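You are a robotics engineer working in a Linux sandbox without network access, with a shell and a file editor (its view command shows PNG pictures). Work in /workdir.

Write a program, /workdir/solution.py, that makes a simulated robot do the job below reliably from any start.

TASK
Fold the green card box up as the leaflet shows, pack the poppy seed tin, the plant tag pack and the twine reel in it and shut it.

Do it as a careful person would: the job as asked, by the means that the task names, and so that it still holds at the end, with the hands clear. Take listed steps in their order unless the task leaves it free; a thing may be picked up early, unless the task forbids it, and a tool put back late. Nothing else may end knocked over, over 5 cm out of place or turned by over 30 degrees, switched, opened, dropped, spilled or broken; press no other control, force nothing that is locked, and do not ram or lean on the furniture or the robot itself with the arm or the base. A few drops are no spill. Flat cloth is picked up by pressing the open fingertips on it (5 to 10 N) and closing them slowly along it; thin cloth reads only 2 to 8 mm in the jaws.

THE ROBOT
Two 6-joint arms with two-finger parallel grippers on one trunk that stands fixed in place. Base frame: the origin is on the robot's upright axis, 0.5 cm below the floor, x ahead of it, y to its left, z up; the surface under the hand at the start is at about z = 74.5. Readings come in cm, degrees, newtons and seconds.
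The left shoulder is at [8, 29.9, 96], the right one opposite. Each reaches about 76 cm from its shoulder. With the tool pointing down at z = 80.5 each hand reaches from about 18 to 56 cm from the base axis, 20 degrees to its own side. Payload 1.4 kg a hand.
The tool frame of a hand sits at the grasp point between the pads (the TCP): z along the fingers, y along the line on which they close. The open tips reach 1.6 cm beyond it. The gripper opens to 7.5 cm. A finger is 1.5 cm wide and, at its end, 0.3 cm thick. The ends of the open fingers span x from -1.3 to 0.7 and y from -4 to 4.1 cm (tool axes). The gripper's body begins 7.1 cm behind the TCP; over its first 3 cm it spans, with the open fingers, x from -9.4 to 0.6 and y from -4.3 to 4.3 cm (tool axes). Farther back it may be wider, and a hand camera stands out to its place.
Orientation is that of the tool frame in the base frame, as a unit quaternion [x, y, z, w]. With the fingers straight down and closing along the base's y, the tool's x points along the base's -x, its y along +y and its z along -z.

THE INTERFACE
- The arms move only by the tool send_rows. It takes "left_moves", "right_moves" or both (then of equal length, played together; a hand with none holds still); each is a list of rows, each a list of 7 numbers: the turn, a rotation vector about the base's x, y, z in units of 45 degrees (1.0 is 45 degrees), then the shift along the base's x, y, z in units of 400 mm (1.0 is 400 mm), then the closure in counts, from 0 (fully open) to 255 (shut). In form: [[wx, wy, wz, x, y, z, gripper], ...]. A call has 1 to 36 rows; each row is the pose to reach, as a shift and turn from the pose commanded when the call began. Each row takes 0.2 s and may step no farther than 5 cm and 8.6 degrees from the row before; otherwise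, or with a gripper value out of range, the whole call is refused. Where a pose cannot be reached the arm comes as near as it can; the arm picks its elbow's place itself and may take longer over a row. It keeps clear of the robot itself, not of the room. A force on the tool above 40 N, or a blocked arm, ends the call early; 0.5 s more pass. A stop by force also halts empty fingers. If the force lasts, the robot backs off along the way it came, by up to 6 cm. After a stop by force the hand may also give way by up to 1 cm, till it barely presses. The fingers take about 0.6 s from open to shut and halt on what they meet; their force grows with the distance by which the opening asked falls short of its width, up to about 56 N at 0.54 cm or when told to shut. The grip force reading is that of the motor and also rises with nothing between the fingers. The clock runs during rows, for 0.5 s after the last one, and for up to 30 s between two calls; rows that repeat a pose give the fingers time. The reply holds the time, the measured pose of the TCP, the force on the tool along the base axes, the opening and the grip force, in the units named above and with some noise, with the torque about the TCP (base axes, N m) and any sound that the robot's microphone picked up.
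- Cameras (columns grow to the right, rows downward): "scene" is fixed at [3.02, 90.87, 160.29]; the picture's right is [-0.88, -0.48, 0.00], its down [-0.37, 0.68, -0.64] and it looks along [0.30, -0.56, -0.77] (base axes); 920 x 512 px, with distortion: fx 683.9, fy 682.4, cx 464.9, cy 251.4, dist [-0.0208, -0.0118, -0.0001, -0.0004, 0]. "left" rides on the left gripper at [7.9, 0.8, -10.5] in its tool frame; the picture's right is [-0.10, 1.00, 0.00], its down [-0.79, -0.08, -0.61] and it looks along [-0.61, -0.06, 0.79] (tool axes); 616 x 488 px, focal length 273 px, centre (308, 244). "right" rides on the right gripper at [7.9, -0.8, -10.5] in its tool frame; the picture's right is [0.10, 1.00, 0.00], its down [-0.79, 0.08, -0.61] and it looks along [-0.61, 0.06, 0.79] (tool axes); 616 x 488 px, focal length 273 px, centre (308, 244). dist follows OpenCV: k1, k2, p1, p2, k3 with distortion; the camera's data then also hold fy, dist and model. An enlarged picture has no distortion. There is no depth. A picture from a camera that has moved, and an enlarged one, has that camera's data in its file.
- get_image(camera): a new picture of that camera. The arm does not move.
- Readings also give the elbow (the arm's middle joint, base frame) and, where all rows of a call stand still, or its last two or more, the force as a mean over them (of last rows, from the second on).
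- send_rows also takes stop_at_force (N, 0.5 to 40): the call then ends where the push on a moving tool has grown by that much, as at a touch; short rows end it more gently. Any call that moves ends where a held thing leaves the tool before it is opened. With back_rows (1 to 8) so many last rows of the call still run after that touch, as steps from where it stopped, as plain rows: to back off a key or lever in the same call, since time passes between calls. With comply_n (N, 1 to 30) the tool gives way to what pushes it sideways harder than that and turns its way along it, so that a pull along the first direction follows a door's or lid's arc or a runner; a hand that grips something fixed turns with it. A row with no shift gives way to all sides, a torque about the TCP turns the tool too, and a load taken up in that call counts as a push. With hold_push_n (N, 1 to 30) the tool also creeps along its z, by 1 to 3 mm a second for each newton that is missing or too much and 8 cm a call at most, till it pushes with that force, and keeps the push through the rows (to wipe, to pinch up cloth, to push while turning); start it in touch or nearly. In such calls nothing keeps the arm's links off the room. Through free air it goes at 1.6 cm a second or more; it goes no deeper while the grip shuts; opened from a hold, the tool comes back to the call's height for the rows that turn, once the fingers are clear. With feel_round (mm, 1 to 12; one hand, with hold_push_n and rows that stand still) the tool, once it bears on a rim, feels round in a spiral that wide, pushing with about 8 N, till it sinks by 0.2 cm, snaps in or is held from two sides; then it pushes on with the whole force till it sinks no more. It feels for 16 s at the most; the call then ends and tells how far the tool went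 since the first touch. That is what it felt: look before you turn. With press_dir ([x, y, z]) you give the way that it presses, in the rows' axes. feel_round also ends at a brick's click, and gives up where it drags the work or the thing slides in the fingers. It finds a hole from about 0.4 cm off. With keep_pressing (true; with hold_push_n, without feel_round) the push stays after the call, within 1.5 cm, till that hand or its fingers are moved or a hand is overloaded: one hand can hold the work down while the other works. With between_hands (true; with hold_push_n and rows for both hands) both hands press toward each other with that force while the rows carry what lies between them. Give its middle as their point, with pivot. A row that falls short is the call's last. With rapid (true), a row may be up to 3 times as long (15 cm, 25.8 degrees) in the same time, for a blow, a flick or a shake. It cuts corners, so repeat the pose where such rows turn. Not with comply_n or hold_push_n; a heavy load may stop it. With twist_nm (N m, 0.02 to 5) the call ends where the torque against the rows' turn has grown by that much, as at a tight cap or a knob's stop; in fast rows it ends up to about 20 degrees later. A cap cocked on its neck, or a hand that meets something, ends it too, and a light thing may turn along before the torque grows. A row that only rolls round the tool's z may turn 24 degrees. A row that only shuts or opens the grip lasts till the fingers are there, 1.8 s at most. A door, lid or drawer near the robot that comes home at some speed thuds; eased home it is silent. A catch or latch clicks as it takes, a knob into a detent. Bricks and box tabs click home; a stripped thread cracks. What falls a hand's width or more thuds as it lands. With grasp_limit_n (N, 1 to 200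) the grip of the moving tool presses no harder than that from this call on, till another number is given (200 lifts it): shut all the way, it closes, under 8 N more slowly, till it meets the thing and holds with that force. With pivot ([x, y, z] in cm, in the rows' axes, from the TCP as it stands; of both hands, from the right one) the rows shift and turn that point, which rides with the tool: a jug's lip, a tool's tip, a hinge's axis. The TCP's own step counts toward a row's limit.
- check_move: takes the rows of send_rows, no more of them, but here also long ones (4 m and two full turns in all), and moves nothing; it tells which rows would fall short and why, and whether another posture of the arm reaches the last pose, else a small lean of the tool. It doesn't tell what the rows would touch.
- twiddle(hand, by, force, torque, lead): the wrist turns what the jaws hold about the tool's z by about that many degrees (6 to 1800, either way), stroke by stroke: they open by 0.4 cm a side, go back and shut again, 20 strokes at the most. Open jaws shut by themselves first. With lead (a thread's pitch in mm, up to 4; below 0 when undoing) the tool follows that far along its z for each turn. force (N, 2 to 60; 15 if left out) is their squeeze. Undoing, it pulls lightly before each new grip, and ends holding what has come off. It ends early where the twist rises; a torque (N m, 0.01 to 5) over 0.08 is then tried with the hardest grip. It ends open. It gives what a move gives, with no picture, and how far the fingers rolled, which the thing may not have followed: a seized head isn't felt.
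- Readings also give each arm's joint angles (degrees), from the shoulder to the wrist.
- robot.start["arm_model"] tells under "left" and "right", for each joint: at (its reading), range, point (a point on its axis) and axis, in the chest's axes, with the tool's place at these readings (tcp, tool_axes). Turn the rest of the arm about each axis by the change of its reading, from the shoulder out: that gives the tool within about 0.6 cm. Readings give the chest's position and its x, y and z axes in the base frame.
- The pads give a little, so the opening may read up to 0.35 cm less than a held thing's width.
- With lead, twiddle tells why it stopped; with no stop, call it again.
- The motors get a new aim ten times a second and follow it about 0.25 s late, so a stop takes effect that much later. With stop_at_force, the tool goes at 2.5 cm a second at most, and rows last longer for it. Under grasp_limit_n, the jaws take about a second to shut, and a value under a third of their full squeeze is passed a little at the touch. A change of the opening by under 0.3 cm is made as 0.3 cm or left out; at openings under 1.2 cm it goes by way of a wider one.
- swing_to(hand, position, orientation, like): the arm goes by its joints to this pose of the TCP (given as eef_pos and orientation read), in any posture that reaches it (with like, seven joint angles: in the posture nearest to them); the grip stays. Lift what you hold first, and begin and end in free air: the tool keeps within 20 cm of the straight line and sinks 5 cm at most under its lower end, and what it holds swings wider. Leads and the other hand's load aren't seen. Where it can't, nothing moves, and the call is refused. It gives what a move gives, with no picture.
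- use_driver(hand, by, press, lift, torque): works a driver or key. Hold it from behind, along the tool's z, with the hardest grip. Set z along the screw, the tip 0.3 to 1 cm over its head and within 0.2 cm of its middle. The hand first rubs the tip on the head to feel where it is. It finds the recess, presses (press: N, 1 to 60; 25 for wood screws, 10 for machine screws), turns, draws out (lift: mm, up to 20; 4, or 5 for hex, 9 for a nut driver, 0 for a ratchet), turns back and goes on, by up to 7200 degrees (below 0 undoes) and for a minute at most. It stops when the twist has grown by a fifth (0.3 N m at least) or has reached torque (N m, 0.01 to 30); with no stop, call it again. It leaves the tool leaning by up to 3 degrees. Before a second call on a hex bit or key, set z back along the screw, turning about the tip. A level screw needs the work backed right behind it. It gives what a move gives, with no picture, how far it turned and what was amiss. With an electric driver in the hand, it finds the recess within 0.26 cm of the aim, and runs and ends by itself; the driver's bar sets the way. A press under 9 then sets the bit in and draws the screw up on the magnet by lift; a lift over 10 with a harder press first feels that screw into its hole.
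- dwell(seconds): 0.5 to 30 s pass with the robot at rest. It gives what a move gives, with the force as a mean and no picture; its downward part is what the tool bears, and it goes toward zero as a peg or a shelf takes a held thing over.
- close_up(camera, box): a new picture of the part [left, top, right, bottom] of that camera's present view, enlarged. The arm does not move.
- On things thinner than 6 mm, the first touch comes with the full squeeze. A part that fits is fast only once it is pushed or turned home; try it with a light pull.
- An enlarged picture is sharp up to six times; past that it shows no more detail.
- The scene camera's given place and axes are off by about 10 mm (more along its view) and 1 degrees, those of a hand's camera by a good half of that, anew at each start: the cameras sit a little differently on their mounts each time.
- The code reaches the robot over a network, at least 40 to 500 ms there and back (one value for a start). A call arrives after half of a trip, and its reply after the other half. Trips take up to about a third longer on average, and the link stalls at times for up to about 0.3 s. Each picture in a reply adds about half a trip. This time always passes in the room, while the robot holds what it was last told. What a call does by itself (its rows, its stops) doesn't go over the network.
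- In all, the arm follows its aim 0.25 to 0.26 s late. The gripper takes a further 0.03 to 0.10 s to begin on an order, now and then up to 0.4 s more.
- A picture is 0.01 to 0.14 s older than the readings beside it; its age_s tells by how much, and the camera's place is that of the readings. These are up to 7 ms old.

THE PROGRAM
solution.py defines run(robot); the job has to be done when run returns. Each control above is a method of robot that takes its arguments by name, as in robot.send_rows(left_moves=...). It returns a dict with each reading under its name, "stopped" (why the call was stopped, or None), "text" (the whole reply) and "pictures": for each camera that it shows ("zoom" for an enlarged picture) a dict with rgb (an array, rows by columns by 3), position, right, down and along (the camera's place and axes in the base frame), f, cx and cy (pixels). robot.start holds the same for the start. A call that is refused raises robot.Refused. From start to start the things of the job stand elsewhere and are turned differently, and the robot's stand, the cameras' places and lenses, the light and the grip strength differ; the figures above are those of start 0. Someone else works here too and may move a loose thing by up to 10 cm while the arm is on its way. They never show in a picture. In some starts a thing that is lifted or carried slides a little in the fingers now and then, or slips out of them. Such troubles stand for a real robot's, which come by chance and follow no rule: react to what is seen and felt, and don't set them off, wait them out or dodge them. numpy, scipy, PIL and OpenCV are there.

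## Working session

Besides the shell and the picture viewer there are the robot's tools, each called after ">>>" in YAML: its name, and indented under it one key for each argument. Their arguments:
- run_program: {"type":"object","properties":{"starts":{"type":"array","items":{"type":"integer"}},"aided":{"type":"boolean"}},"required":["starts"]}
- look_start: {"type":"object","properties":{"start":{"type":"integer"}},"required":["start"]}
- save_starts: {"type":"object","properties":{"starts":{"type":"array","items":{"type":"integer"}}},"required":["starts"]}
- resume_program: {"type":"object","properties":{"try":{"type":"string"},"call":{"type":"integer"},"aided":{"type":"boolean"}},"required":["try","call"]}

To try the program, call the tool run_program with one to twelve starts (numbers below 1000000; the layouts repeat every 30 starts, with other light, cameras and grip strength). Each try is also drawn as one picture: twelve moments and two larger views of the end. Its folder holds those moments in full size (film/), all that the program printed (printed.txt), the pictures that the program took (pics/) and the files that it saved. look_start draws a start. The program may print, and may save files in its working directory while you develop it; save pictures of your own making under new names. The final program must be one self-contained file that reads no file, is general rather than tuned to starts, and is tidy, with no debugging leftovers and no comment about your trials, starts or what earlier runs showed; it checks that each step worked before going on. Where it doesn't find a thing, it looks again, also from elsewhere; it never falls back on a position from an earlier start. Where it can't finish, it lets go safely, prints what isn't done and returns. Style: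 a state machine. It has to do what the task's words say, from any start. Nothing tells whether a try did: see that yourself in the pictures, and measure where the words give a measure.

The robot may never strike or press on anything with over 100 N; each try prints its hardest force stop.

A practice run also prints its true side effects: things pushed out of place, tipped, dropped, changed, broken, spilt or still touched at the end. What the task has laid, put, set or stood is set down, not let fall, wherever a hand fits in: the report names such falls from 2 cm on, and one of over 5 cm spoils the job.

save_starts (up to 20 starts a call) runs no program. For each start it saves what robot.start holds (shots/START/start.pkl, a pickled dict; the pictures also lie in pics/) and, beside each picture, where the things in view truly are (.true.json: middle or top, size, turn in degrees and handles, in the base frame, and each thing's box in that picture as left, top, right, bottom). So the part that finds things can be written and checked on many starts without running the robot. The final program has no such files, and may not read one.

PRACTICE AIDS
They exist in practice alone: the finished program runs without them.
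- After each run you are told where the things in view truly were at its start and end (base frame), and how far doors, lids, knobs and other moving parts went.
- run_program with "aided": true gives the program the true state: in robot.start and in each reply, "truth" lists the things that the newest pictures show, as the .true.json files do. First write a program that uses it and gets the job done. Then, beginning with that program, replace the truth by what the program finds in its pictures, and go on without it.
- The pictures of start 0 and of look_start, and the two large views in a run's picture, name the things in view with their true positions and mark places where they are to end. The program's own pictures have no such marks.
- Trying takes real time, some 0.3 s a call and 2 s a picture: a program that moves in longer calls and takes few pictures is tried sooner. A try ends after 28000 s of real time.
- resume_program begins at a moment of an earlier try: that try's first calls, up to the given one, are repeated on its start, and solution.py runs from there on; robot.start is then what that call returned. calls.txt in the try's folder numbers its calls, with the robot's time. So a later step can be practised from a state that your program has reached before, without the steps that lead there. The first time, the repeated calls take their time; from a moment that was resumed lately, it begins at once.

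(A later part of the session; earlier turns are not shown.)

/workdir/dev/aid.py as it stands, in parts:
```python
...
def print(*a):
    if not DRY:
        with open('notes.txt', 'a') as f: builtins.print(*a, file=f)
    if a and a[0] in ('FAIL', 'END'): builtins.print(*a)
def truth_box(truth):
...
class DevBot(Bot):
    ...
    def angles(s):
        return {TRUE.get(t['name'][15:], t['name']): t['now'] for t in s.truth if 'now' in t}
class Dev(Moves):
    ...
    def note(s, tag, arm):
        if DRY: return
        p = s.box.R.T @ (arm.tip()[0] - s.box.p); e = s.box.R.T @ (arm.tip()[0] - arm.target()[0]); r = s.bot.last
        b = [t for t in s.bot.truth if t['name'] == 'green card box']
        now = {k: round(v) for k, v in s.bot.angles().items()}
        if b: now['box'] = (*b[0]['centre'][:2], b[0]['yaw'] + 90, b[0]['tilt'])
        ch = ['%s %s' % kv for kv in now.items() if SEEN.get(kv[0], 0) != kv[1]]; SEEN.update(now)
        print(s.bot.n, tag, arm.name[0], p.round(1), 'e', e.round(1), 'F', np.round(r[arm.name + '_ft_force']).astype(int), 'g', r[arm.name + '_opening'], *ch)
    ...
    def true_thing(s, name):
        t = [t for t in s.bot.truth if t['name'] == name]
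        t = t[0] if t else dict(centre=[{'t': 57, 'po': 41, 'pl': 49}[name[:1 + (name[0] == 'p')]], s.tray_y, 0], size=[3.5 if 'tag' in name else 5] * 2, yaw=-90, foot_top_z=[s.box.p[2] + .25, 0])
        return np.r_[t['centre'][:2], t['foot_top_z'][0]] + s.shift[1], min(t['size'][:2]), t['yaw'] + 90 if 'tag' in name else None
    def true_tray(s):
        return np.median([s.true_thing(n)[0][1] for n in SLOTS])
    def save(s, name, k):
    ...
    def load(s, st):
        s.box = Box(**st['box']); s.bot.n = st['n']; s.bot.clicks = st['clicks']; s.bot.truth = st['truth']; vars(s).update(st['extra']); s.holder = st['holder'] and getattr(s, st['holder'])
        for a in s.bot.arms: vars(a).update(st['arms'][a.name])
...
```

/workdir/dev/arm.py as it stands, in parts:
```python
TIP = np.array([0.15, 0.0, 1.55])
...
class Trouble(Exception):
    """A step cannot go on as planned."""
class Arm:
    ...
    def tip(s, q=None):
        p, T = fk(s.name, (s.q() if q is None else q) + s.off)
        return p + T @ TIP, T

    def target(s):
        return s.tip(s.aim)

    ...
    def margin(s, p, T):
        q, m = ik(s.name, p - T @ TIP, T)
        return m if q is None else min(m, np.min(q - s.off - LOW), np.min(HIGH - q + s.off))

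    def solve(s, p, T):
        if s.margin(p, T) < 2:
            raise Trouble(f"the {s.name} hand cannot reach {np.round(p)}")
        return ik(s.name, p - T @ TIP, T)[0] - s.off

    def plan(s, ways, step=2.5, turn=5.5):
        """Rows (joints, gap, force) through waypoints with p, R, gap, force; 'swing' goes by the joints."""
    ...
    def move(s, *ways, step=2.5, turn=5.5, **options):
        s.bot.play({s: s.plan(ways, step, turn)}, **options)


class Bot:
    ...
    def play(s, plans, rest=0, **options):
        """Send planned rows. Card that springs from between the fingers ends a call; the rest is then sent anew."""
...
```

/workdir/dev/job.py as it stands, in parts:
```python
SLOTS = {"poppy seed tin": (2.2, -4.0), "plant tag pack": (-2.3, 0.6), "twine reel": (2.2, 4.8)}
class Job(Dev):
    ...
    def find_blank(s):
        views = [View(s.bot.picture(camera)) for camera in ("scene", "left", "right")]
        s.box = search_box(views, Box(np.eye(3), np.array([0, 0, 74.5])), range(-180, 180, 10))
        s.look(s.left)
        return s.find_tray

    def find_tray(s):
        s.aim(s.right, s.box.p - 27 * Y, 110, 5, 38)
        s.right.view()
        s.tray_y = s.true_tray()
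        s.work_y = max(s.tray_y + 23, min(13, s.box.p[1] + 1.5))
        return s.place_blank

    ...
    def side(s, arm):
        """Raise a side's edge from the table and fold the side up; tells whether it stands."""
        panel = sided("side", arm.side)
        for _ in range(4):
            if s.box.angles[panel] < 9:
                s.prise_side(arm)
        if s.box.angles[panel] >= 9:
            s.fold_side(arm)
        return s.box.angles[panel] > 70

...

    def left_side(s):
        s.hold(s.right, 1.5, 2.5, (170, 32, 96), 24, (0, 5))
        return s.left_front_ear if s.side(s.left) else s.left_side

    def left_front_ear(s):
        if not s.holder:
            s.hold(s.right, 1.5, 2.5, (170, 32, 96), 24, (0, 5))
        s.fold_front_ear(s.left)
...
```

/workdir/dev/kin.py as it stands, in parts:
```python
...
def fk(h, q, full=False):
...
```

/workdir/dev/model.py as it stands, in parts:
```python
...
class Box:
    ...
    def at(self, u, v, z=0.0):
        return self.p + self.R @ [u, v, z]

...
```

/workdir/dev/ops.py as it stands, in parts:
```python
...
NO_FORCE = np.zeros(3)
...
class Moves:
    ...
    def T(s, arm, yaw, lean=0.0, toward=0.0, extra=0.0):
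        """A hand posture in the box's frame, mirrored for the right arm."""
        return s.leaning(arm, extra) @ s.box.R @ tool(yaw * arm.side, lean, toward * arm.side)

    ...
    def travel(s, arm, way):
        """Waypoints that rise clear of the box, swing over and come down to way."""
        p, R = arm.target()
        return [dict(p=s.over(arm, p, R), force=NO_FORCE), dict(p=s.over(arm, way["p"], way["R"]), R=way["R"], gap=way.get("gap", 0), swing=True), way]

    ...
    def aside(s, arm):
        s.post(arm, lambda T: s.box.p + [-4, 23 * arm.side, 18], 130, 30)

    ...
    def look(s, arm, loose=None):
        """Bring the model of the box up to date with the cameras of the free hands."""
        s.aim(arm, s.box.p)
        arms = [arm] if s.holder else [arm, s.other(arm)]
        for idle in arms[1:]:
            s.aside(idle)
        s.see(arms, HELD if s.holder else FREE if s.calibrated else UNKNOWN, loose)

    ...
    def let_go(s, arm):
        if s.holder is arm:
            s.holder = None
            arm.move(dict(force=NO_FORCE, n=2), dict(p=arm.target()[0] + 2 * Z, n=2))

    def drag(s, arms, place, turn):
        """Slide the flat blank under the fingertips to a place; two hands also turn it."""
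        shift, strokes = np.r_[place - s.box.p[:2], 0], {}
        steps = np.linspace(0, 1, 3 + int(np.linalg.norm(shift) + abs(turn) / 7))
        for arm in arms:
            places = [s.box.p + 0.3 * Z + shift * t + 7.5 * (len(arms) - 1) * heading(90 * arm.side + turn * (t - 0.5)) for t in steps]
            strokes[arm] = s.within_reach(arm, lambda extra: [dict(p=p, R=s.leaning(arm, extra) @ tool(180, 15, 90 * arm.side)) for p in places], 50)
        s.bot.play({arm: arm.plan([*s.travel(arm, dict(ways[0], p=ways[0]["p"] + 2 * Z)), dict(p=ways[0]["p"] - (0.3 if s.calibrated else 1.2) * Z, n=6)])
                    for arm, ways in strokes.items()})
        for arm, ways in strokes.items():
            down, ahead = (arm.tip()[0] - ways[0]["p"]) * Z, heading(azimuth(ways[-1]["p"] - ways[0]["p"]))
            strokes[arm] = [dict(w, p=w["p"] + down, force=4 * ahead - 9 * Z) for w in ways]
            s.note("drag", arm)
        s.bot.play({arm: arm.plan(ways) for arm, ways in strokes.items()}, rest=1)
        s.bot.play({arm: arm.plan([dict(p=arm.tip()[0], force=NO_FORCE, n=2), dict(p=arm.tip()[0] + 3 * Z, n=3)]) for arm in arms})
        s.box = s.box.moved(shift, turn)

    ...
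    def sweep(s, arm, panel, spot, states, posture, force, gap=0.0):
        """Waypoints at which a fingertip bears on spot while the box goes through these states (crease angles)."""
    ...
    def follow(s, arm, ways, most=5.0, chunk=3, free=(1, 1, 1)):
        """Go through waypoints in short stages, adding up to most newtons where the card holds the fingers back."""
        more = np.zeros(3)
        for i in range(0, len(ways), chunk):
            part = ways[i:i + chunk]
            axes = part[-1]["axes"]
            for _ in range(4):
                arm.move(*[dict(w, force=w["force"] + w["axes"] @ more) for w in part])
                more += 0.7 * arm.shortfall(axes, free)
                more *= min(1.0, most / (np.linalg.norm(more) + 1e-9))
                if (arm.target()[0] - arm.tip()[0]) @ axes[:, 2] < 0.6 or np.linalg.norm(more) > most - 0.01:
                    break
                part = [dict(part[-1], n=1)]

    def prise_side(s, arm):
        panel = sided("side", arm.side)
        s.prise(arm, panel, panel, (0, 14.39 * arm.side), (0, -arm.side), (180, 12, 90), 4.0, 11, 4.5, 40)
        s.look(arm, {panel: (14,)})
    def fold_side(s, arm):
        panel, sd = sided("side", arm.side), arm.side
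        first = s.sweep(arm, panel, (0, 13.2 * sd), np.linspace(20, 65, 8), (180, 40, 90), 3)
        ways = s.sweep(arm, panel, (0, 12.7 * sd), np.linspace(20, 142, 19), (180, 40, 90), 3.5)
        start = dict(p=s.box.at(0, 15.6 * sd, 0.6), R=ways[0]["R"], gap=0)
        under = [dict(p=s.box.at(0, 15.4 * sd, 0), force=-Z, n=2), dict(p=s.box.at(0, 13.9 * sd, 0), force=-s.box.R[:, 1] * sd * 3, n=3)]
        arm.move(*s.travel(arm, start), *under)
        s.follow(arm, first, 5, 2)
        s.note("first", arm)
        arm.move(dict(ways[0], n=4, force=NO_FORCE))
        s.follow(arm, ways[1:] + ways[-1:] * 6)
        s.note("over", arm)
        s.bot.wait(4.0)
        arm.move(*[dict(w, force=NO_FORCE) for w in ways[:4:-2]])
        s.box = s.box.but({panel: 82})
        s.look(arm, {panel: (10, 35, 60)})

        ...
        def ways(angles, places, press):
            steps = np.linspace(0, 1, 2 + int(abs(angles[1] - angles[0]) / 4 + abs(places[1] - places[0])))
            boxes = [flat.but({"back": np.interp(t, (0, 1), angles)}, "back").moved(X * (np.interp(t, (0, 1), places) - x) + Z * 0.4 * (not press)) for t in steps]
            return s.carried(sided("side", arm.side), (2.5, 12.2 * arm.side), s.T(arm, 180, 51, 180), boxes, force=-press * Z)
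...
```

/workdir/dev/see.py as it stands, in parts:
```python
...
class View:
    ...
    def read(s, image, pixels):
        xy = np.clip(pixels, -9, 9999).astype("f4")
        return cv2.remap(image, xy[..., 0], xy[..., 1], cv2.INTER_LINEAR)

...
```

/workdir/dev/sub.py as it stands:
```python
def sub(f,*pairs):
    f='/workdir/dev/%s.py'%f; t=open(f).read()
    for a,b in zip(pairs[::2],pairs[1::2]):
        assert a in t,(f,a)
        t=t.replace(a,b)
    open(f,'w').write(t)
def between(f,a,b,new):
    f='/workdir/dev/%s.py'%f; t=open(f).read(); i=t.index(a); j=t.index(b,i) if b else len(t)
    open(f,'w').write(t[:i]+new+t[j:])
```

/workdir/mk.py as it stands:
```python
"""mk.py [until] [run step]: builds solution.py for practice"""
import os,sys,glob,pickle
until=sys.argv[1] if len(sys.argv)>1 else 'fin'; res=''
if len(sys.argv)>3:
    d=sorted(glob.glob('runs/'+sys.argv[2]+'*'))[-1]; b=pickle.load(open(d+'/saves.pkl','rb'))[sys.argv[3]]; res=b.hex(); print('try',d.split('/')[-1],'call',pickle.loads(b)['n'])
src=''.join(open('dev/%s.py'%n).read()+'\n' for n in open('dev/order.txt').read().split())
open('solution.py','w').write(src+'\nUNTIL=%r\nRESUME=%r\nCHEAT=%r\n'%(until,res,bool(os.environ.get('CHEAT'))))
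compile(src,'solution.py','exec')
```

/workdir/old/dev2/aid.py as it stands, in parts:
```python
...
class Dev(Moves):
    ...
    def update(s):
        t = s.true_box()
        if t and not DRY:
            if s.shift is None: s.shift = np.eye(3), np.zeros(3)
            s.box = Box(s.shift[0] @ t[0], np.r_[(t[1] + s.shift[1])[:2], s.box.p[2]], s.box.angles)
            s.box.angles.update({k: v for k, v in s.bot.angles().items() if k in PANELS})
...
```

```bash
cd /workdir && grep -v "^==" runs/067_start3/notes.txt | cut -c1-150 | head -12; grep -v sight runs/067_start25/notes.txt | cut -c1-170 | head -60; python3 -c "
import pickle
S=pickle.load(open('shots/28/start.pkl','rb')); print(S['right_joint angles'],S['right_eef_pos'])
print([ (round(pickle.load(open(f'shots/{i}/start.pkl','rb'))['right_joint angles'][4]),round(pickle.load(open(f'shots/{i}/start.pkl','rb'))['left_joint angles'][4])) for i in range(30)])"
```

```text
9 LOOK 0 623/653 [40.  28.1 74.5] 70 err [ 0.78 -0.38 -0.51] -1.1 
16 drag l [ 0.1 -0.   0.5] e [ 0.1 -0.   1.4] F [-1  1 10] g 0.0 box (39.2, 28.5, 71.0, 0)
26 LOOK 1 577/604 [38.9 20.1 74.4] 68 err [ 1.15 -0.57 -0.58] -1.7 
28 drag l [5.6 5.1 0.5] e [0.1 0.1 1.4] F [-1  3 13] g 0.0 box (37.8, 20.6, 70.0, 0)
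28 drag r [-5.3 -5.2  1.2] e [ 0.3 -0.2  2.1] F [-1 -4  8] g 0.0
38 LOOK 2 605/637 [38.1 18.3 74.5] 51 err [ 0.97 -0.54 -0.56] -1.6 
40 drag l [4.  6.5 0.5] e [0.1 0.1 1.4] F [-2  3 15] g 0.0 box (37.1, 18.9, 53.0, 0)
40 drag r [-3.6 -6.5  1.1] e [ 0.3 -0.1  2. ] F [ 1 -2  8] g 0.0
50 LOOK 3 626/654 [38.5 18.2 74.5] 46 err [ 0.9  -0.56 -0.57] -1.4 
52 drag l [3.4 6.8 0.5] e [0.1 0.  1.4] F [-1  1 15] g 0.0 box (37.6, 18.8, 48.0, 0)
52 drag r [-3.1 -6.7  1.1] e [0.2 0.  2. ] F [ 0 -5  6] g 0.0
62 LOOK 4 653/687 [39.1 18.2 74.5] 41 err [ 0.91 -0.63 -0.55] -1.7 
== find_blank 1 0 t 0.0
9 LOOK 0 631/665 [33.5 21.6 74.6] 8 err [ 0.56  0.37 -0.41] 3.3 
== find_tray 1 9 t 7.6
== place_blank 1 12 t 10.7
14 drag l [0.4 7.6 0.4] e [-0.1  0.1  1.3] F [-1  2 16] g 0.0 box (32.9, 21.2, 5.0, 0)
14 drag r [-0.4 -7.3  0.1] e [0.2 0.2 1. ] F [ 1 -2  5] g 0.0
24 LOOK 1 640/659 [41.4 18.8 74.6] 5 err [ 0.68  0.24 -0.36] 2.9 
== place_blank 2 24 t 28.1
== calibrate 1 24 t 28.1
CAL 0.67 [0.17 1.04 0.02] 1.7 [array([-1.7, -0.4,  0.3,  0.4, -0.2, -0.8, -0. , -0.8, -0. ,  0.2,  0.2, -0.3]), array([-0. , -0.1, -0.3, -1.3, -2.7,  4.1,  0.1, -0.3,  0.
62 LOOK 2 663/683 [40.7 19.4 75. ] 3 err [-0.18 -0.2   0.  ] -0.1 
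== place_blank 3 62 t 69.7
64 drag l [0.3 7.5 0.3] e [0.  0.  0.3] F [0 0 4] g 0.0 box (40.8, 18.6, 2.0, 0)
64 drag r [-0.1 -7.3  0.5] e [0.1 0.2 0.5] F [-1  0  2] g 0.0
74 LOOK 3 643/664 [41.9 18.4 75. ] 2 err [-0.2  -0.15  0.  ] -0.0 
== place_blank 4 74 t 85.2
== right_side 1 74 t 85.2
84 bite r [ 0.1 -4.8  3.4] e [0.1 7.4 3. ] F [-3 -2  0] g 4.02 box (41.9, 17.5, 0.0, 0)
92 prise r [-0.5 -6.7  2.6] e [-0.5  4.5 -0.7] F [-3 -3  1] g 4.02
98 LOOK 4 284/336 [41.9 18.6 75. ] 2 err [-0.19  0.09  0.  ] 0.3 side- 2/0
106 bite r [  0.1 -12.1   1.2] e [0.1 0.1 0.7] F [ -3 -16   4] g 4.08 box (41.9, 17.4, 0.0, 0)
124 prise r [ -0.  -11.4   3.1] e [-0.  -0.2 -0.2] F [ -7 -22   1] g 4.14 side- 24
130 LOOK 5 291/344 [41.9 18.5 75. ] 2 err [-0.14  0.03  0.  ] 0.1 side- 12/11
142 first r [  0.3 -14.1   1.3] e [ 0.3 -2.6 -1.7] F [  0 -14   0] g 0.0 side- 19
162 over r [  0.3 -14.    0.5] e [ 0.3 -6.6 -1.5] F [ -6 -28  14] g 0.0 side- 11 box (41.9, 17.5, 0.0, 0)
168 LOOK 6 292/344 [41.9 18.6 75. ] 2 err [-0.17  0.02  0.  ] 0.2 side- 12/11
== right_side 2 168 t 173.3
186 first r [  0.1 -14.    1.5] e [ 0.1 -2.4 -1.6] F [  0 -14   0] g 0.0 side- 22
206 over r [  0.1 -14.    0.5] e [ 0.1 -6.6 -1.5] F [ -7 -28  15] g 0.0 side- 12 box (41.9, 17.6, 0.0, 0)
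212 LOOK 7 291/344 [41.9 18.7 75. ] 2 err [-0.22  0.06  0.  ] 0.2 side- 12/11
== right_side 3 212 t 215.4
230 first r [  0.1 -14.1   1. ] e [ 0.1 -2.6 -2. ] F [  0 -15  -1] g 0.0 side- 15
250 over r [ -0.  -13.9   0.6] e [-0.  -6.6 -1.4] F [ -6 -27  16] g 0.0 side- 12 box (41.9, 17.7, 0.0, 0)
256 LOOK 8 288/341 [41.9 18.9 75. ] 2 err [-0.24  0.03  0.  ] 0.2 side- 10/10
== right_side 4 256 t 257.7
FAIL right_side Trouble('tries')
[7.2, 10.7, 0.0, 82.4, 86.9, 89.4, 6.9] [33.0, -25.85, 102.56]
[(73, 71), (83, 80), (83, 74), (81, 85), (73, 70), (70, 70), (78, 71), (70, 70), (74, 69), (82, 69), (72, 77), (72, 72), (72, 70), (70, 78), (85, 83), (76, 84), (83, 83), (74, 84), (72, 74), (71, 72), (70, 84), (84, 71), (71, 73), (82, 78), (84, 72), (73, 81), (83, 72), (78, 77), (87, 86), (72, 82)]
```

```bash
cd /workdir/dev && python3 - <<'EOF'
from sub import *
sub('arm','if s.margin(p, T) < 2:','if s.margin(p, T) < -2:')
sub('ops','''        s.bot.play({arm: arm.plan(ways) for arm, ways in strokes.items()}, rest=1)
''','''        s.bot.play({arm: arm.plan(ways) for arm, ways in strokes.items()})
        for _ in range(5):
            lags = {arm: (ways[-1]["p"] - arm.tip()[0]) * [1, 1, 0] for arm, ways in strokes.items()}
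            print('lags', *[l.round(1) for l in lags.values()], *[s.bot.last[a.name + '_ft_force'] for a in arms])
            if max(map(np.linalg.norm, lags.values())) < 0.25:
                break
            s.bot.play({arm: arm.plan([dict(p=arm.target()[0] + np.clip(lag, -1, 1), n=2)]) for arm, lag in lags.items()})
''','force=4 * ahead - 9 * Z','force=3 * ahead - 5 * Z',
'''                part = [dict(part[-1], n=1)]
''','''                part = [dict(part[-1], n=1)]
            if (arm.target()[0] - arm.tip()[0]) @ axes[:, 2] > 2.5:
                s.note("stuck", arm)
                raise Trouble("the card does not give way")
''')
between('ops','        first = s.sweep(arm, panel, (0, 13.2','        s.follow(arm, ways[1:] + ways[-1:] * 6)','''        ways = s.sweep(arm, panel, (0, 12.7 * sd), np.linspace(20, 142, 19), (180, 40, 90), 3.5)
        arm.move(*s.travel(arm, dict(p=s.box.at(0, 15.6 * sd, 0.6), R=ways[0]["R"], gap=0)))
        if s.box.angles[panel] < 30:
            depth = min(1.2, 6.2 * math.sin(math.radians(s.box.angles[panel])) - 0.45)
            first = s.sweep(arm, panel, lambda th: (0, sd * (14.39 - depth * math.cos(math.radians(50 - th)))), np.linspace(s.box.angles[panel], 65, 12), (180, 40, 90), 4)
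            push = -s.box.R[:, 1] * sd * 4
            arm.move(dict(p=s.box.at(0, 15.3 * sd, 0), force=-2 * Z, n=2), dict(p=s.box.at(0, (14.5 - 0.65 * depth) * sd, 0), force=push - Z, n=4))
            s.note("under", arm)
            s.follow(arm, [dict(w, force=w["force"] - w["axes"][:, 1] * sd * 3, n=2) for w in first], 5, 2, (0, 0, 1))
            s.note("first", arm)
        arm.move(dict(ways[0], n=4, force=NO_FORCE))
''')
sub('job','s.tray_y + 23,','s.tray_y + 24.5,',"s.box.angles[panel] < 9","s.box.angles[panel] < 8","s.box.angles[panel] >= 9","s.box.angles[panel] >= 8",
'''    def left_side(s):
''','''    def left_side(s):
        if s.box.p[1] > max(19, s.tray_y + 22):
            s.aside(s.right)
            s.let_go(s.left)
            s.drag([s.left], (42.5, max(17, s.tray_y + 20.5)), 0)
            s.look(s.left)
''','''        s.look(s.left)
        return s.place_blank

    def side''','''        s.look(s.left)
        return s.find_tray

    def side''')
sub('aid',"return np.median([s.true_thing(n)[0][1] for n in SLOTS])","return np.polyval(np.polyfit(*np.array([s.true_thing(n)[0][:2] for n in SLOTS]).T, 1), 42.5)")
EOF
cd ..; CHEAT=1 python3 mk.py
```

```text
(no output)
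```

>>> run_program:
  starts: [5,25,28]
  aided: true

```text
start 5: the program ran to its end; ended at 383 s after 293 calls; force stops 0; side effects: none; picture: runs/068_start5/film.png
truly, at the start (base frame, cm): green card box middle [47.1, 33.2, 74.5], turned 25.0 degrees; poppy seed tin middle [42.0, -1.9, 75.6], turned -87.0 degrees; green card box inside top [47.1, 33.4, 74.6], turned 25.0 degrees; plant tag pack middle [49.9, -1.5, 75.7], turned -83.0 degrees; twine reel middle [57.9, -1.1, 75.7], turned -87.0 degrees; moisture meter middle [34.6, -55.1, 91.3], turned 93.0 degrees; green card box left side middle [36.2, 28.1, 74.5], turned to 0.0 degrees (shut 90.0, open 0.0); green card box left front ear middle [40.2, 19.8, 74.5], turned to -0.0 degrees (shut 90.0, open 0.0); green card box left back ear middle [32.5, 36.3, 74.5], turned to 0.0 degrees (shut 90.0, open 0.0); green card box left lid wing middle [29.7, 44.7, 74.5], turned to 0.0 degrees (shut 90.0, open 0.0); green card box front wall middle [50.9, 25.1, 74.5], turned to -0.0 degrees (shut 90.0, open 0.0); green card box back wall middle [43.3, 41.4, 74.5], turned to -0.0 degrees (shut 90.0, open 0.0); green card box wall top middle [52.1, 22.6, 74.5], turned to -0.0 degrees (shut 90.0, open 0.0); green card box inner wall middle [53.2, 20.2, 74.5], turned to -0.0 degrees (shut 90.0, open 0.0); green card box lid middle [39.7, 49.1, 74.5], turned to -0.0 degrees (shut 90.0, open 0.0); green card box right side middle [58.0, 38.3, 74.5], turned to 0.0 degrees (shut 90.0, open 0.0)
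truly, at the end (base frame, cm): green card box middle [42.8, 22.6, 74.5], turned -85.0 degrees; poppy seed tin middle [42.0, -1.9, 75.6], turned -87.0 degrees; green card box inside top [43.0, 22.6, 74.6], turned -85.0 degrees; plant tag pack middle [49.9, -1.5, 75.7], turned -83.0 degrees; twine reel middle [57.9, -1.1, 75.7], turned -87.0 degrees; green card box left front ear middle [32.5, 33.7, 74.5], turned to 0.0 degrees (shut 90.0, open 0.0); green card box left side middle [41.7, 34.6, 74.5], turned to 0.0 degrees (shut 90.0, open 0.0); goods tray middle [49.9, -1.5, 74.9], turned -87.0 degrees; green card box front wall middle [33.8, 21.8, 74.5], turned to 0.0 degrees (shut 90.0, open 0.0); green card box wall top middle [31.2, 21.6, 74.5], turned to 0.1 degrees (shut 90.0, open 0.0); green card box inner wall middle [28.5, 21.3, 74.5], turned to 0.0 degrees (shut 90.0, open 0.0); green card box left back ear middle [50.7, 35.4, 74.5], turned to 0.0 degrees (shut 90.0, open 0.0); green card box right front ear middle [34.7, 9.8, 74.5], turned to 0.0 degrees (shut 90.0, open 0.0); green card box right side middle [43.9, 10.6, 74.5], turned to 0.0 degrees (shut 90.0, open 0.0); green card box back wall middle [51.8, 23.4, 74.5], turned to 0.0 degrees (shut 90.0, open 0.0); green card box right back ear middle [52.8, 11.5, 74.5], turned to 0.0 degrees (shut 90.0, open 0.0)
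truly, parts that move: green card box left side turns from 90 (shut) to 0 (open) degrees: 0 at the start, 0 to 0 on the way, 0 at the end; green card box left front ear turns from 90 (shut) to 0 (open) degrees: -0 at the start, -0 to -0 on the way, 0 at the end; green card box left back ear turns from 90 (shut) to 0 (open) degrees: 0 at the start, 0 to 0 on the way, 0 at the end; green card box left lid wing turns from 90 (shut) to 0 (open) degrees: 0 at the start, 0 to 0 on the way, 0 at the end; green card box front wall turns from 90 (shut) to 0 (open) degrees: -0 at the start, -0 to -0 on the way, 0 at the end; green card box back wall turns from 90 (shut) to 0 (open) degrees: -0 at the start, -0 to -0 on the way, 0 at the end; green card box wall top turns from 90 (shut) to 0 (open) degrees: -0 at the start, -0 to 0.1 on the way, 0.1 at the end; green card box inner wall turns from 90 (shut) to 0 (open) degrees: -0 at the start, -0 to -0 on the way, 0 at the end
FAIL place_blank Trouble('tries')

start 25: the program ran to its end; ended at 433 s after 420 calls; force stops 0; side effects: swap box is still touched; picture: runs/068_start25/film.png
truly, at the start (base frame, cm): green card box middle [32.9, 21.2, 75.0], turned -85.0 degrees; poppy seed tin middle [25.6, -5.5, 76.1], turned -85.0 degrees; green card box inside top [33.1, 21.3, 75.1], turned -85.0 degrees; plant tag pack middle [33.6, -4.8, 76.1], turned -81.0 degrees; twine reel middle [41.6, -4.1, 76.3], turned -85.0 degrees; goods tray middle [33.6, -4.8, 75.5], turned -85.0 degrees; green card box right front ear middle [24.7, 8.5, 75.0], turned to -0.0 degrees (shut 90.0, open 0.0); green card box left side middle [31.9, 33.2, 75.0], turned to 0.0 degrees (shut 90.0, open 0.0); green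 card box back wall middle [41.9, 22.0, 75.0], turned to -0.0 degrees (shut 90.0, open 0.0); green card box right side middle [33.9, 9.3, 75.0], turned to 0.0 degrees (shut 90.0, open 0.0); green card box left back ear middle [40.8, 34.0, 75.0], turned to 0.0 degrees (shut 90.0, open 0.0); green card box front wall middle [23.9, 20.5, 75.0], turned to -0.0 degrees (shut 90.0, open 0.0); green card box left front ear middle [22.7, 32.4, 75.0], turned to -0.0 degrees (shut 90.0, open 0.0); green card box wall top middle [21.2, 20.2, 75.0], turned to -0.0 degrees (shut 90.0, open 0.0); green card box inner wall middle [18.6, 20.0, 75.0], turned to 0.0 degrees (shut 90.0, open 0.0); green card box lid middle [50.4, 22.8, 75.0], turned to -0.0 degrees (shut 90.0, open 0.0)
truly, at the end (base frame, cm): green card box middle [42.0, 17.8, 75.0], turned -89.0 degrees; poppy seed tin middle [25.6, -5.5, 76.1], turned -85.0 degrees; green card box inside top [42.2, 17.8, 75.1], turned -89.0 degrees; plant tag pack middle [33.6, -4.8, 76.1], turned -81.0 degrees; twine reel middle [41.6, -4.1, 76.3], turned -85.0 degrees; green card box left back ear middle [50.9, 27.8, 77.3], turned to 1.0 degrees (shut 90.0, open 0.0); green card box left side middle [41.9, 27.8, 77.3], turned to 83.6 degrees (shut 90.0, open 0.0); green card box back wall middle [51.1, 17.9, 75.0], turned to 0.0 degrees (shut 90.0, open 0.0); green card box left front ear middle [35.2, 24.8, 77.6], turned to 82.4 degrees (shut 90.0, open 0.0); green card box left lid wing middle [59.7, 29.0, 75.0], turned to 0.0 degrees (shut 90.0, open 0.0); green card box inner wall middle [34.8, 17.8, 80.0], turned to 60.3 degrees (shut 90.0, open 0.0); green card box front wall middle [33.9, 17.8, 76.9], turned to 51.8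 degrees (shut 90.0, open 0.0); green card box lid middle [59.5, 18.0, 75.0], turned to -0.0 degrees (shut 90.0, open 0.0); green card box wall top middle [32.5, 17.7, 79.0], turned to 51.6 degrees (shut 90.0, open 0.0); green card box right back ear middle [51.1, 8.0, 77.3], turned to -0.6 degrees (shut 90.0, open 0.0); green card box right side middle [42.1, 7.9, 77.3], turned to 83.6 degrees (shut 90.0, open 0.0)
truly, parts that move: green card box right front ear turns from 90 (shut) to 0 (open) degrees: -0 at the start, -8.5 to 113.4 on the way, 89.6 at the end; green card box left side turns from 90 (shut) to 0 (open) degrees: 0 at the start, 0 to 138.2 on the way, 83.6 at the end; green card box back wall turns from 90 (shut) to 0 (open) degrees: -0 at the start, -0.7 to -0 on the way, 0 at the end; green card box right side turns from 90 (shut) to 0 (open) degrees: 0 at the start, 0 to 138.6 on the way, 83.6 at the end; green card box left back ear turns from 90 (shut) to 0 (open) degrees: 0 at the start, -7.8 to 4.8 on the way, 1 at the end; green card box front wall turns from 90 (shut) to 0 (open) degrees: -0 at the start, -0 to 90.6 on the way, 51.8 at the end; green card box left front ear turns from 90 (shut) to 0 (open) degrees: -0 at the start, -7.8 to 133.9 on the way, 82.4 at the end; green card box wall top turns from 90 (shut) to 0 (open) degrees: -0 at the start, -0 to 98.3 on the way, 51.6 at the end
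FAIL front_tabs Trouble('the way is not free: right hand would fall short: row 8, 9, 10 (row 8: the arm would meet the other arm; short by 1.9 cm and 4.0 degrees; another posture of the arm reaches the last pose)')

start 28: the program ran to its end; ended at 419 s after 365 calls; force stops 0; side effects: swap box is still touched; picture: runs/068_start28/film.png
truly, at the start (base frame, cm): green card box middle [40.0, 6.4, 75.0], turned -91.0 degrees; poppy seed tin middle [28.1, -20.3, 76.2], turned -92.0 degrees; green card box inside top [40.1, 6.4, 75.1], turned -91.0 degrees; plant tag pack middle [36.7, -20.7, 76.1], turned -88.0 degrees; twine reel middle [45.2, -21.0, 76.2], turned -92.0 degrees; green card box inner wall middle [25.6, 6.6, 75.0], turned to 0.0 degrees (shut 90.0, open 0.0); green card box wall top middle [28.3, 6.6, 75.0], turned to -0.0 degrees (shut 90.0, open 0.0); green card box front wall middle [30.9, 6.6, 75.0], turned to -0.0 degrees (shut 90.0, open 0.0); goods tray middle [36.7, -20.7, 75.4], turned -92.0 degrees; green card box left front ear middle [30.9, 18.6, 75.0], turned to -0.0 degrees (shut 90.0, open 0.0); green card box right front ear middle [30.6, -5.4, 75.0], turned to -0.0 degrees (shut 90.0, open 0.0); green card box left side middle [40.2, 18.4, 75.0], turned to 0.0 degrees (shut 90.0, open 0.0); green card box right side middle [39.8, -5.6, 75.0], turned to 0.0 degrees (shut 90.0, open 0.0); green card box back wall middle [49.0, 6.3, 75.0], turned to -0.0 degrees (shut 90.0, open 0.0); green card box left back ear middle [49.1, 18.3, 75.0], turned to 0.0 degrees (shut 90.0, open 0.0); green card box right back ear middle [48.8, -5.7, 75.0], turned to 0.0 degrees (shut 90.0, open 0.0)
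truly, at the end (base frame, cm): green card box middle [41.9, 8.7, 75.0], turned -95.0 degrees; poppy seed tin middle [28.1, -20.3, 76.2], turned -92.0 degrees; green card box inside top [42.0, 8.7, 75.1], turned -95.0 degrees; plant tag pack middle [36.7, -20.7, 76.1], turned -88.0 degrees; twine reel middle [45.2, -21.0, 76.2], turned -92.0 degrees; green card box left back ear middle [51.6, 17.6, 77.3], turned to 0.7 degrees (shut 90.0, open 0.0); green card box left side middle [42.6, 18.3, 77.3], turned to 88.5 degrees (shut 90.0, open 0.0); green card box back wall middle [50.9, 7.9, 75.0], turned to 0.0 degrees (shut 90.0, open 0.0); green card box left front ear middle [36.1, 15.9, 77.4], turned to 89.6 degrees (shut 90.0, open 0.0); green card box inner wall middle [35.9, 9.1, 77.5], turned to 102.5 degrees (shut 90.0, open 0.0); green card box left lid wing middle [60.5, 18.2, 75.0], turned to 0.0 degrees (shut 90.0, open 0.0); green card box front wall middle [35.2, 9.2, 77.3], turned to 89.6 degrees (shut 90.0, open 0.0); green card box wall top middle [35.5, 9.2, 79.8], turned to 76.4 degrees (shut 90.0, open 0.0); green card box lid middle [59.3, 7.3, 75.0], turned to -0.0 degrees (shut 90.0, open 0.0); green card box right back ear middle [50.0, -1.8, 77.3], turned to -0.8 degrees (shut 90.0, open 0.0); green card box right side middle [41.1, -1.0, 77.3], turned to 88.5 degrees (shut 90.0, open 0.0)
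truly, parts that move: green card box inner wall turns from 90 (shut) to 0 (open) degrees: 0 at the start, 0 to 108.4 on the way, 102.5 at the end; green card box wall top turns from 90 (shut) to 0 (open) degrees: -0 at the start, -0 to 98.3 on the way, 76.4 at the end; green card box front wall turns from 90 (shut) to 0 (open) degrees: -0 at the start, -0 to 90.6 on the way, 89.6 at the end; green card box left front ear turns from 90 (shut) to 0 (open) degrees: -0 at the start, -2.3 to 132.6 on the way, 89.6 at the end; green card box right front ear turns from 90 (shut) to 0 (open) degrees: -0 at the start, -6.2 to 122.8 on the way, 89.6 at the end; green card box left side turns from 90 (shut) to 0 (open) degrees: 0 at the start, 0 to 135.5 on the way, 88.5 at the end; green card box right side turns from 90 (shut) to 0 (open) degrees: 0 at the start, 0 to 137.5 on the way, 88.5 at the end; green card box back wall turns from 90 (shut) to 0 (open) degrees: -0 at the start, -0.8 to -0 on the way, 0 at the end
FAIL front_tabs Trouble('the way is not free: right hand would fall short: row 9 (row 9: the arm would meet the other arm; short by 2.0 cm and 4.0 degrees; another posture of the arm reaches the last pose)')
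```

```bash
cd /workdir && grep -v "^==" runs/068_start5/notes.txt | grep -v " drag" | cut -c1-110 | sed -n 5,20p; sed -n '/right_side/,$p' runs/068_start25/notes.txt | grep -v "bite\|CHECK"| cut -c1-200; sed -n '/front_crease/,$p' runs/068_start28/notes.txt | grep -v CHECK | cut -c1-200
```

```text
lags [0.5 0.  0. ] [-3.4, 0.9, 5.8]
lags [ 0.5  0.  -0. ] [-4.0, 1.4, 6.0]
36 LOOK 1 535/582 [39.3 25.5 74.4] 111 err [-0.    0.34 -0.07] 1.7 
lags [-0.2 -0.1 -0. ] [-0.4  0.6  0. ] [-5.5, 1.9, 5.9] [6.9, 1.4, 4.6]
lags [-0.2 -0.1 -0. ] [-0.1  0.5  0. ] [1.2, 2.5, 4.6] [2.0, -5.2, 6.8]
lags [-0.2 -0.1 -0. ] [-0.1  0.4  0. ] [0.7, 4.5, 5.2] [1.2, -5.6, 8.9]
lags [-0.2 -0.  -0. ] [0.  0.1 0. ] [1.1, 3.9, 4.5] [2.2, -6.6, 9.0]
54 LOOK 2 561/593 [39.2 23.8 74.4] 97 err [ 0.24  0.35 -0.07] 1.7 
lags [-0.  -0.3 -0. ] [-0.3  0.4 -0. ] [-6.5, 0.6, 6.3] [6.7, 2.0, 5.5]
lags [-0.1 -0.4 -0. ] [0.2 0.3 0. ] [-0.9, 2.1, 8.1] [1.7, -4.7, 6.9]
lags [-0.2 -0.3 -0. ] [0.2 0.2 0. ] [0.9, 3.4, 5.4] [0.1, -6.1, 8.5]
lags [-0.2 -0.2 -0. ] [0.2 0.3 0. ] [-0.1, 4.0, 4.1] [-0.1, -5.8, 7.8]
lags [-0.3 -0.1 -0. ] [0.1 0.2 0. ] [0.8, 3.2, 5.1] [0.2, -6.9, 8.7]
76 LOOK 3 565/597 [39.2 23.5 74.4] 89 err [ 0.25  0.29 -0.06] 1.5 
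lags [-0.1 -0.3 -0. ] [-0.5  0.3 -0. ] [-7.5, 1.2, 6.7] [7.2, 1.9, 5.9]
lags [-0.1 -0.3 -0. ] [-0.1  0.1 -0. ] [0.1, 2.4, 5.5] [6.9, 1.2, 6.0]
== right_side 1 97 t 99.4
119 prise r [-0.9 -6.2  3.4] e [-0.9  5.1 -0.1] F [-4 -3  1] g 4.02
125 LOOK 4 287/342 [42.5 21.3 75. ] 1 err [-0.18  0.07  0.  ] 0.3 side- 1/0
147 prise r [-0.6 -4.9  5.1] e [-0.6  6.4  1.6] F [-2 -1  1] g 4.02 side- 1
153 LOOK 5 289/342 [42.5 21.3 75. ] 0 err [-0.14  0.05  0.  ] 0.1 side- 2/1
173 prise r [  0.  -11.1   3.2] e [ 0.   0.1 -0.3] F [ -6 -18   2] g 4.08 side- 30
179 LOOK 6 292/345 [42.4 21.3 75. ] 0 err [-0.21  0.07  0.  ] 0.2 side- 12/12
183 under r [ -0.2 -13.8   0.1] e [-0.2  0.2  0.1] F [-5 -8  3] g 0.0 side- 12
199 first r [ -0.3 -11.3   3.5] e [-0.3  0.4  0.1] F [-3 -6 -1] g 0.0 side- 64
219 over r [-0.  -7.4  2.2] e [-0.  -0.1  0.2] F [ -6 -10   7] g 0.0 fear- -8 side- 138 bear- -8
225 LOOK 7 360/478 [42.4 21.3 75. ] 0 err [-0.18  0.16  0.  ] 0.2 side- 80/81
== left_side 1 225 t 217.2
231 drag l [ 0.  -0.   0.4] e [ 0.  -0.   0.4] F [-1  1  2] g 0.0 fear- -1 side- 81 bear- -1 box (42.5, 20.1, -1.0, 0)
lags [-0.5  0.2 -0. ] [-3.9, 2.7, 4.2]
lags [-0.5  0.2 -0. ] [5.0, 1.2, 4.8]
lags [-0.5  0.2 -0. ] [3.6, 0.2, 4.4]
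lags [-0.4  0.1 -0. ] [5.2, 0.4, 4.4]
lags [-0.3  0.2 -0. ] [4.9, -0.5, 3.3]
251 LOOK 8 732/867 [42.  18.6 75. ] 1 err [-0.27 -0.14  0.  ] -0.1 
271 prise l [ 0.1 11.1  3.2] e [ 0.1 -0.1 -0. ] F [ 0 14  1] g 4.08 side+ 32
277 LOOK 9 324/422 [42.2 18.6 75. ] 1 err [-0.07 -0.22  0.  ] -0.2 side+ 14/13
281 under l [ 0.1 13.8  0.3] e [ 0.1 -0.1  0.3] F [3 8 1] g 0.0 side+ 14
293 first l [ 0.1 11.7  3.1] e [ 0.1  0.1 -0.1] F [4 7 0] g 0.0 side+ 57
313 over l [-0.5  7.8  1.9] e [-0.5  0.5 -0.1] F [-2  8  6] g 0.0 side+ 138 bear+ -6 fear+ -6 box (42.1, 17.9, 0.0, 0)
319 LOOK 10 367/471 [42.1 18.6 75. ] 2 err [-0.06 -0.25  0.  ] -0.1 side+ 80/81
== left_front_ear 1 319 t 309.0
331 ear l [-4.3  4.2  2.9] e [0.4 0.2 0.1] F [-4  0  3] g 3.0 side+ 86 bear+ -1 fear+ 133 box (42.0, 18.0, 0.0, 0)
337 LOOK 11 346/469 [42.1 18.8 75. ] 2 err [-0.04 -0.17  0.  ] 0.3 fear+ -1/77
== right_front_ear 1 337 t 331.2
355 ear r [-4.3 -3.   4. ] e [0.4 0.9 1.2] F [-5 -4  1] g 3.03 fear- 113 side+ 81 side- 84 fear+ 77
361 LOOK 12 325/463 [41.9 19.1 75. ] 2 err [-0.2   0.16  0.  ] 0.4 fear- 65/65
== front_crease 1 361 t 362.6
367 pinch l [-4.2  9.8  1.4] e [-0.  -0.1 -0.1] F [-1  0  2] g 0.21 fear- 65 side+ 82 side- 82 box (41.9, 17.9, 0.0, 0)
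369 tilt l [-7.3  9.9  2.8] e [-1.  -0.  -0.1] F [-1  0  7] g 0.21 fear- 72 side+ 81 back -1 side- 71 front 49 fear+ 80 top 1 box (38.2, 17.9, 1.0, 49)
380 LOOK 13 786/959 [41.9 18.9 75. ] 2 err [-0.31 -0.01 -0.  ] 0.2 front 25/25
== front_wall 1 380 t 396.2
393 clamp l [4.1 7.1 0.3] e [-0.4 -0.1 -0.5] F [ 3  4 24] g 5.4 fear- 85 side+ 92 back 0 side- 70 bear+ 5 front 78 fear+ 89 top 7 inner 6 box (42.0, 17.9, 0.0, 0)
403 roll r [-5.2 -5.2  2.7] e [0.2 0.1 0.7] F [-2 -2 10] g 2.73 fear- 90 side+ 90 side- 90 bear+ 1 front 90 fear+ 90 top 98 inner 43 box (42.1, 17.8, 1.0, 0)
405 low r [-5.5 -5.4  1. ] e [-0.  -0.1 -1. ] F [1 1 9] g 2.73 inner 58
407 squeeze r [-6.3 -5.3  1. ] e [-0.  -0.   0.4] F [ 1 -1 11] g 0.87 top 69 inner 111
414 LOOK 14 245/610 [42.4 18.9 75. ] 2 err [ 0.23  0.09 -0.  ] 0.2 side+ 88/84 fear+ 90/82 front 100/52 top 80/52 inner 100/60
== front_tabs 1 414 t 431.9
FAIL front_tabs Trouble('the way is not free: right hand would fall short: row 8, 9, 10 (row 8: the arm would meet the other arm; short by 1.9 cm and 4.0 degrees; another posture of the arm reaches th
== front_crease 1 305 t 346.1
311 pinch l [-4.2  9.8  1.3] e [ 0.  -0.1 -0.2] F [ 0 -1  2] g 0.19 fear- 70 side+ 80 side- 81
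313 tilt l [-7.6 10.1  3. ] e [-1.2  0.1  0.1] F [-2  4 14] g 0.19 top 1 front 49 fear- 74 side+ 79 side- 75 back -1 box (38.4, 9.6, -3.0, 49)
324 LOOK 11 798/994 [41.3 10.3 74.9] -2 err [-0.27  0.   -0.  ] -0.3 front 25/24
== front_wall 1 324 t 377.7
336 clamp l [4.1 6.8 0.1] e [-0.4 -0.4 -0.7] F [ 2  2 22] g 5.33 inner 6 top 7 front 80 fear+ 90 fear- 86 side+ 92 side- 72 back 0 bear+ 6 box (41.9, 8.7, -5.0, 0)
346 roll r [-5.5 -5.2  2.6] e [-0.   0.1  0.5] F [-3 -2 11] g 2.73 inner 46 top 98 front 90 fear- 90 side+ 90 side- 90 bear+ 1
TEXT 348 ['stopped in row 3 (right hand): left']
350 low r [-5.7 -5.5  1.1] e [-0.3 -0.2 -0.9] F [-2  0  9] g 2.7 inner 58
352 squeeze r [-6.6 -5.4  1. ] e [-0.3 -0.1  0.4] F [ 0 -2 14] g 0.87 inner 108 top 72 side+ 88 side- 88
359 LOOK 12 305/542 [41.5 10.4 74.9] -2 err [-0.04  0.06 -0.  ] -0.8 
== front_tabs 1 359 t 417.5
FAIL front_tabs Trouble('the way is not free: right hand would fall short: row 9 (row 9: the arm would meet the other arm; short by 2.0 cm and 4.0 degrees; another posture of the arm reaches the last 
```

```bash
cd /workdir && grep -h bite runs/068_start25/notes.txt runs/068_start28/notes.txt | cut -c1-100; cat > lg.py <<'EOF'
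"""lg.py RUN from to arm [angles]"""
import sys,pickle,glob
for n in 'base kin model see arm'.split(): exec(open('dev/%s.py'%n).read())
exec(open('dev/aid.py').read().split('class DevBot')[0]); print=builtins.print
np.set_printoptions(suppress=True,linewidth=200)
d=sorted(glob.glob('runs/'+sys.argv[1]+'*'))[0]; h=sys.argv[4]; T={}
sv=[pickle.loads(v) for v in pickle.load(open(d+'/saves.pkl','rb')).values()]; sh=sv[-1]['extra'].get('shift',(np.eye(3),0))
for n,name,tag,r,pics,A in pickle.load(open(d+'/log.pkl','rb')):
    T.update({t['name']:t for t in r.get('truth') or []})
    if int(sys.argv[2])<=n<=int(sys.argv[3]) and name!='get_image':
        b=truth_box(T.values()); R=sh[0]@b.R; a=A[h]; P=[]
        for q in (a['q'],a['aim']): p,M=fk(h,q+a['off']); P.append(R.T@(p+M@TIP-b.p-sh[1]))
        print(n,P[0].round(1),'e',(P[0]-P[1]).round(1),'dq',(a['q']-a['aim']).round(),'F',np.round(r[h+'_ft_force']),r[h+'_opening'],*['%s %.0f'%(k,b.angles[k]) for k in sys.argv[5:]])
EOF
python3 lg.py 068_start25 103 111 right side-; python3 lg.py 068_start25 155 161 right side-; python3 lg.py 068_start25 403 414 right front top inner;  python3 lg.py 068_start28 346 359 right front top inner
```

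```text
107 bite r [ -0.3 -11.7   1. ] e [-0.3  0.5  0.4] F [ -4 -15   2] g 4.14 box (42.5, 20.3, -1.0, 0)
133 bite r [ -0.  -11.7   1. ] e [-0.   0.5  0.4] F [ -6 -17   1] g 4.11 box (42.5, 20.2, -1.0, 0)
161 bite r [ -0.  -11.7   1. ] e [-0.   0.5  0.4] F [ -6 -16   1] g 4.08
263 bite l [ 0.2 11.9  0.6] e [ 0.2 -0.2  0.3] F [ 4 12  2] g 4.08 box (42.1, 17.8, 0.0, 0)
125 bite r [  0.1 -11.7   0.7] e [0.1 0.4 0.3] F [ -4 -13   1] g 4.09 box (42.4, 8.7, -4.0, 0)
203 bite l [ 0.2 11.6  0.4] e [ 0.2 -0.5  0.1] F [ 0 12  6] g 4.09 fear- -1 side- 81 bear- -1
103 [ -0.2 -13.1   0.8] e [-0.2 -0.   0.2] dq [-0. -0.  0.  0. -0.  0.] F [1. 0. 7.] 4.02 side- 0
105 [ -0.3 -11.7   0.9] e [-0.3  0.5  0.3] dq [ 0.  0. -0.  0. -2.  0.] F [ -8. -17.   4.] 4.14 side- 0
107 [ -0.3 -11.7   1. ] e [-0.3  0.5  0.4] dq [ 0.  0. -1.  1. -2.  0.] F [ -4. -15.   2.] 4.14 side- -0
109 [ -0.3 -11.6   1.4] e [-0.3  0.5 -0.1] dq [ 0.  0.  0. -1. -2.  0.] F [ -0. -13.  -2.] 4.14 side- 4
111 [ -0.3 -11.6   1.9] e [-0.3  0.3 -0.5] dq [-0.  1.  0. -1. -1.  0.] F [ -1. -14.  -2.] 4.14 side- 10
155 [ -0.2 -13.4   2.1] e [-0.2 -0.3 -0.2] dq [-0.  0. -0.  1. -0.  0.] F [-0.  0.  1.] 3.99 side- 1
157 [  0.1 -13.2   0.7] e [ 0.1 -0.1  0.1] dq [-0.  0. -0.  1. -0.  0.] F [-2. -1.  6.] 3.96 side- 1
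159 [ -0.  -11.8   0.9] e [-0.   0.4  0.3] dq [-0.  0. -0. -0. -1.  0.] F [ -6. -17.   4.] 4.08 side- 1
161 [ -0.  -11.7   1. ] e [-0.   0.5  0.4] dq [-0.  0. -1.  0. -1.  0.] F [ -6. -16.   1.] 4.08 side- 1
403 [-5.3 -5.1  2.7] e [0.2 0.1 0.7] dq [-0. -0. -1.  1. -1. -0.] F [-2. -2. 10.] 2.73 front 90 top 98 inner 43
405 [-5.5 -5.3  1. ] e [-0.  -0.1 -1. ] dq [-0.  1.  0. -1.  0.  0.] F [1. 1. 9.] 2.73 front 90 top 98 inner 58
407 [-6.4 -5.1  1. ] e [-0.  -0.   0.4] dq [-0. -0. -1.  2. -0. -0.] F [ 1. -1. 11.] 0.87 front 90 top 69 inner 111
409 [-6.4 -5.1  1. ] e [-0.  -0.   0.4] dq [-0. -0. -1.  2. -0. -0.] F [ 1. -1. 10.] 0.87 front 90 top 69 inner 111
411 [-6.7 -5.1  0.6] e [-0.4  0.1 -0. ] dq [ 0.  0. -1.  1. -0.  1.] F [-0. -1.  3.] 2.94 front 89 top 70 inner 104
413 [ -4.6 -22.6  18.1] e [0.1 0.2 0.1] dq [ 0.  0. -1.  0.  0.  0.] F [4. 3. 0.] 7.5 front 52 top 52 inner 60
346 [-5.5 -5.2  2.6] e [-0.   0.1  0.5] dq [-0. -1.  0.  0. -1.  0.] F [-3. -2. 11.] 2.73 front 90 top 98 inner 46
348 [-5.7 -5.3  1.2] e [-0.3  0.  -0.8] dq [ 0.  1.  1. -2. -0.  0.] F [-1. -2.  4.] 2.7 front 90 top 98 inner 58
350 [-5.7 -5.4  1.1] e [-0.3 -0.2 -0.9] dq [ 0.  1.  1. -2.  0.  0.] F [-2.  0.  9.] 2.7 front 90 top 98 inner 58
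352 [-6.6 -5.3  1. ] e [-0.3 -0.1  0.4] dq [ 0. -0. -1.  2.  0. -0.] F [-0. -2. 14.] 0.87 front 90 top 72 inner 108
354 [-6.6 -5.3  1. ] e [-0.3 -0.   0.4] dq [ 0. -0. -1.  2.  0. -0.] F [-0. -3. 13.] 0.87 front 90 top 72 inner 108
356 [-7.1 -5.5  0.6] e [-0.8 -0.2  0. ] dq [ 0. -0. -0.  2. -1.  1.] F [-3. -2.  8.] 3.01 front 90 top 74 inner 104
358 [ -3.3 -23.   18.1] e [0.  0.1 0.1] dq [ 0. -0.  0. -0.  0.  0.] F [2. 1. 1.] 7.47 front 90 top 76 inner 103
```

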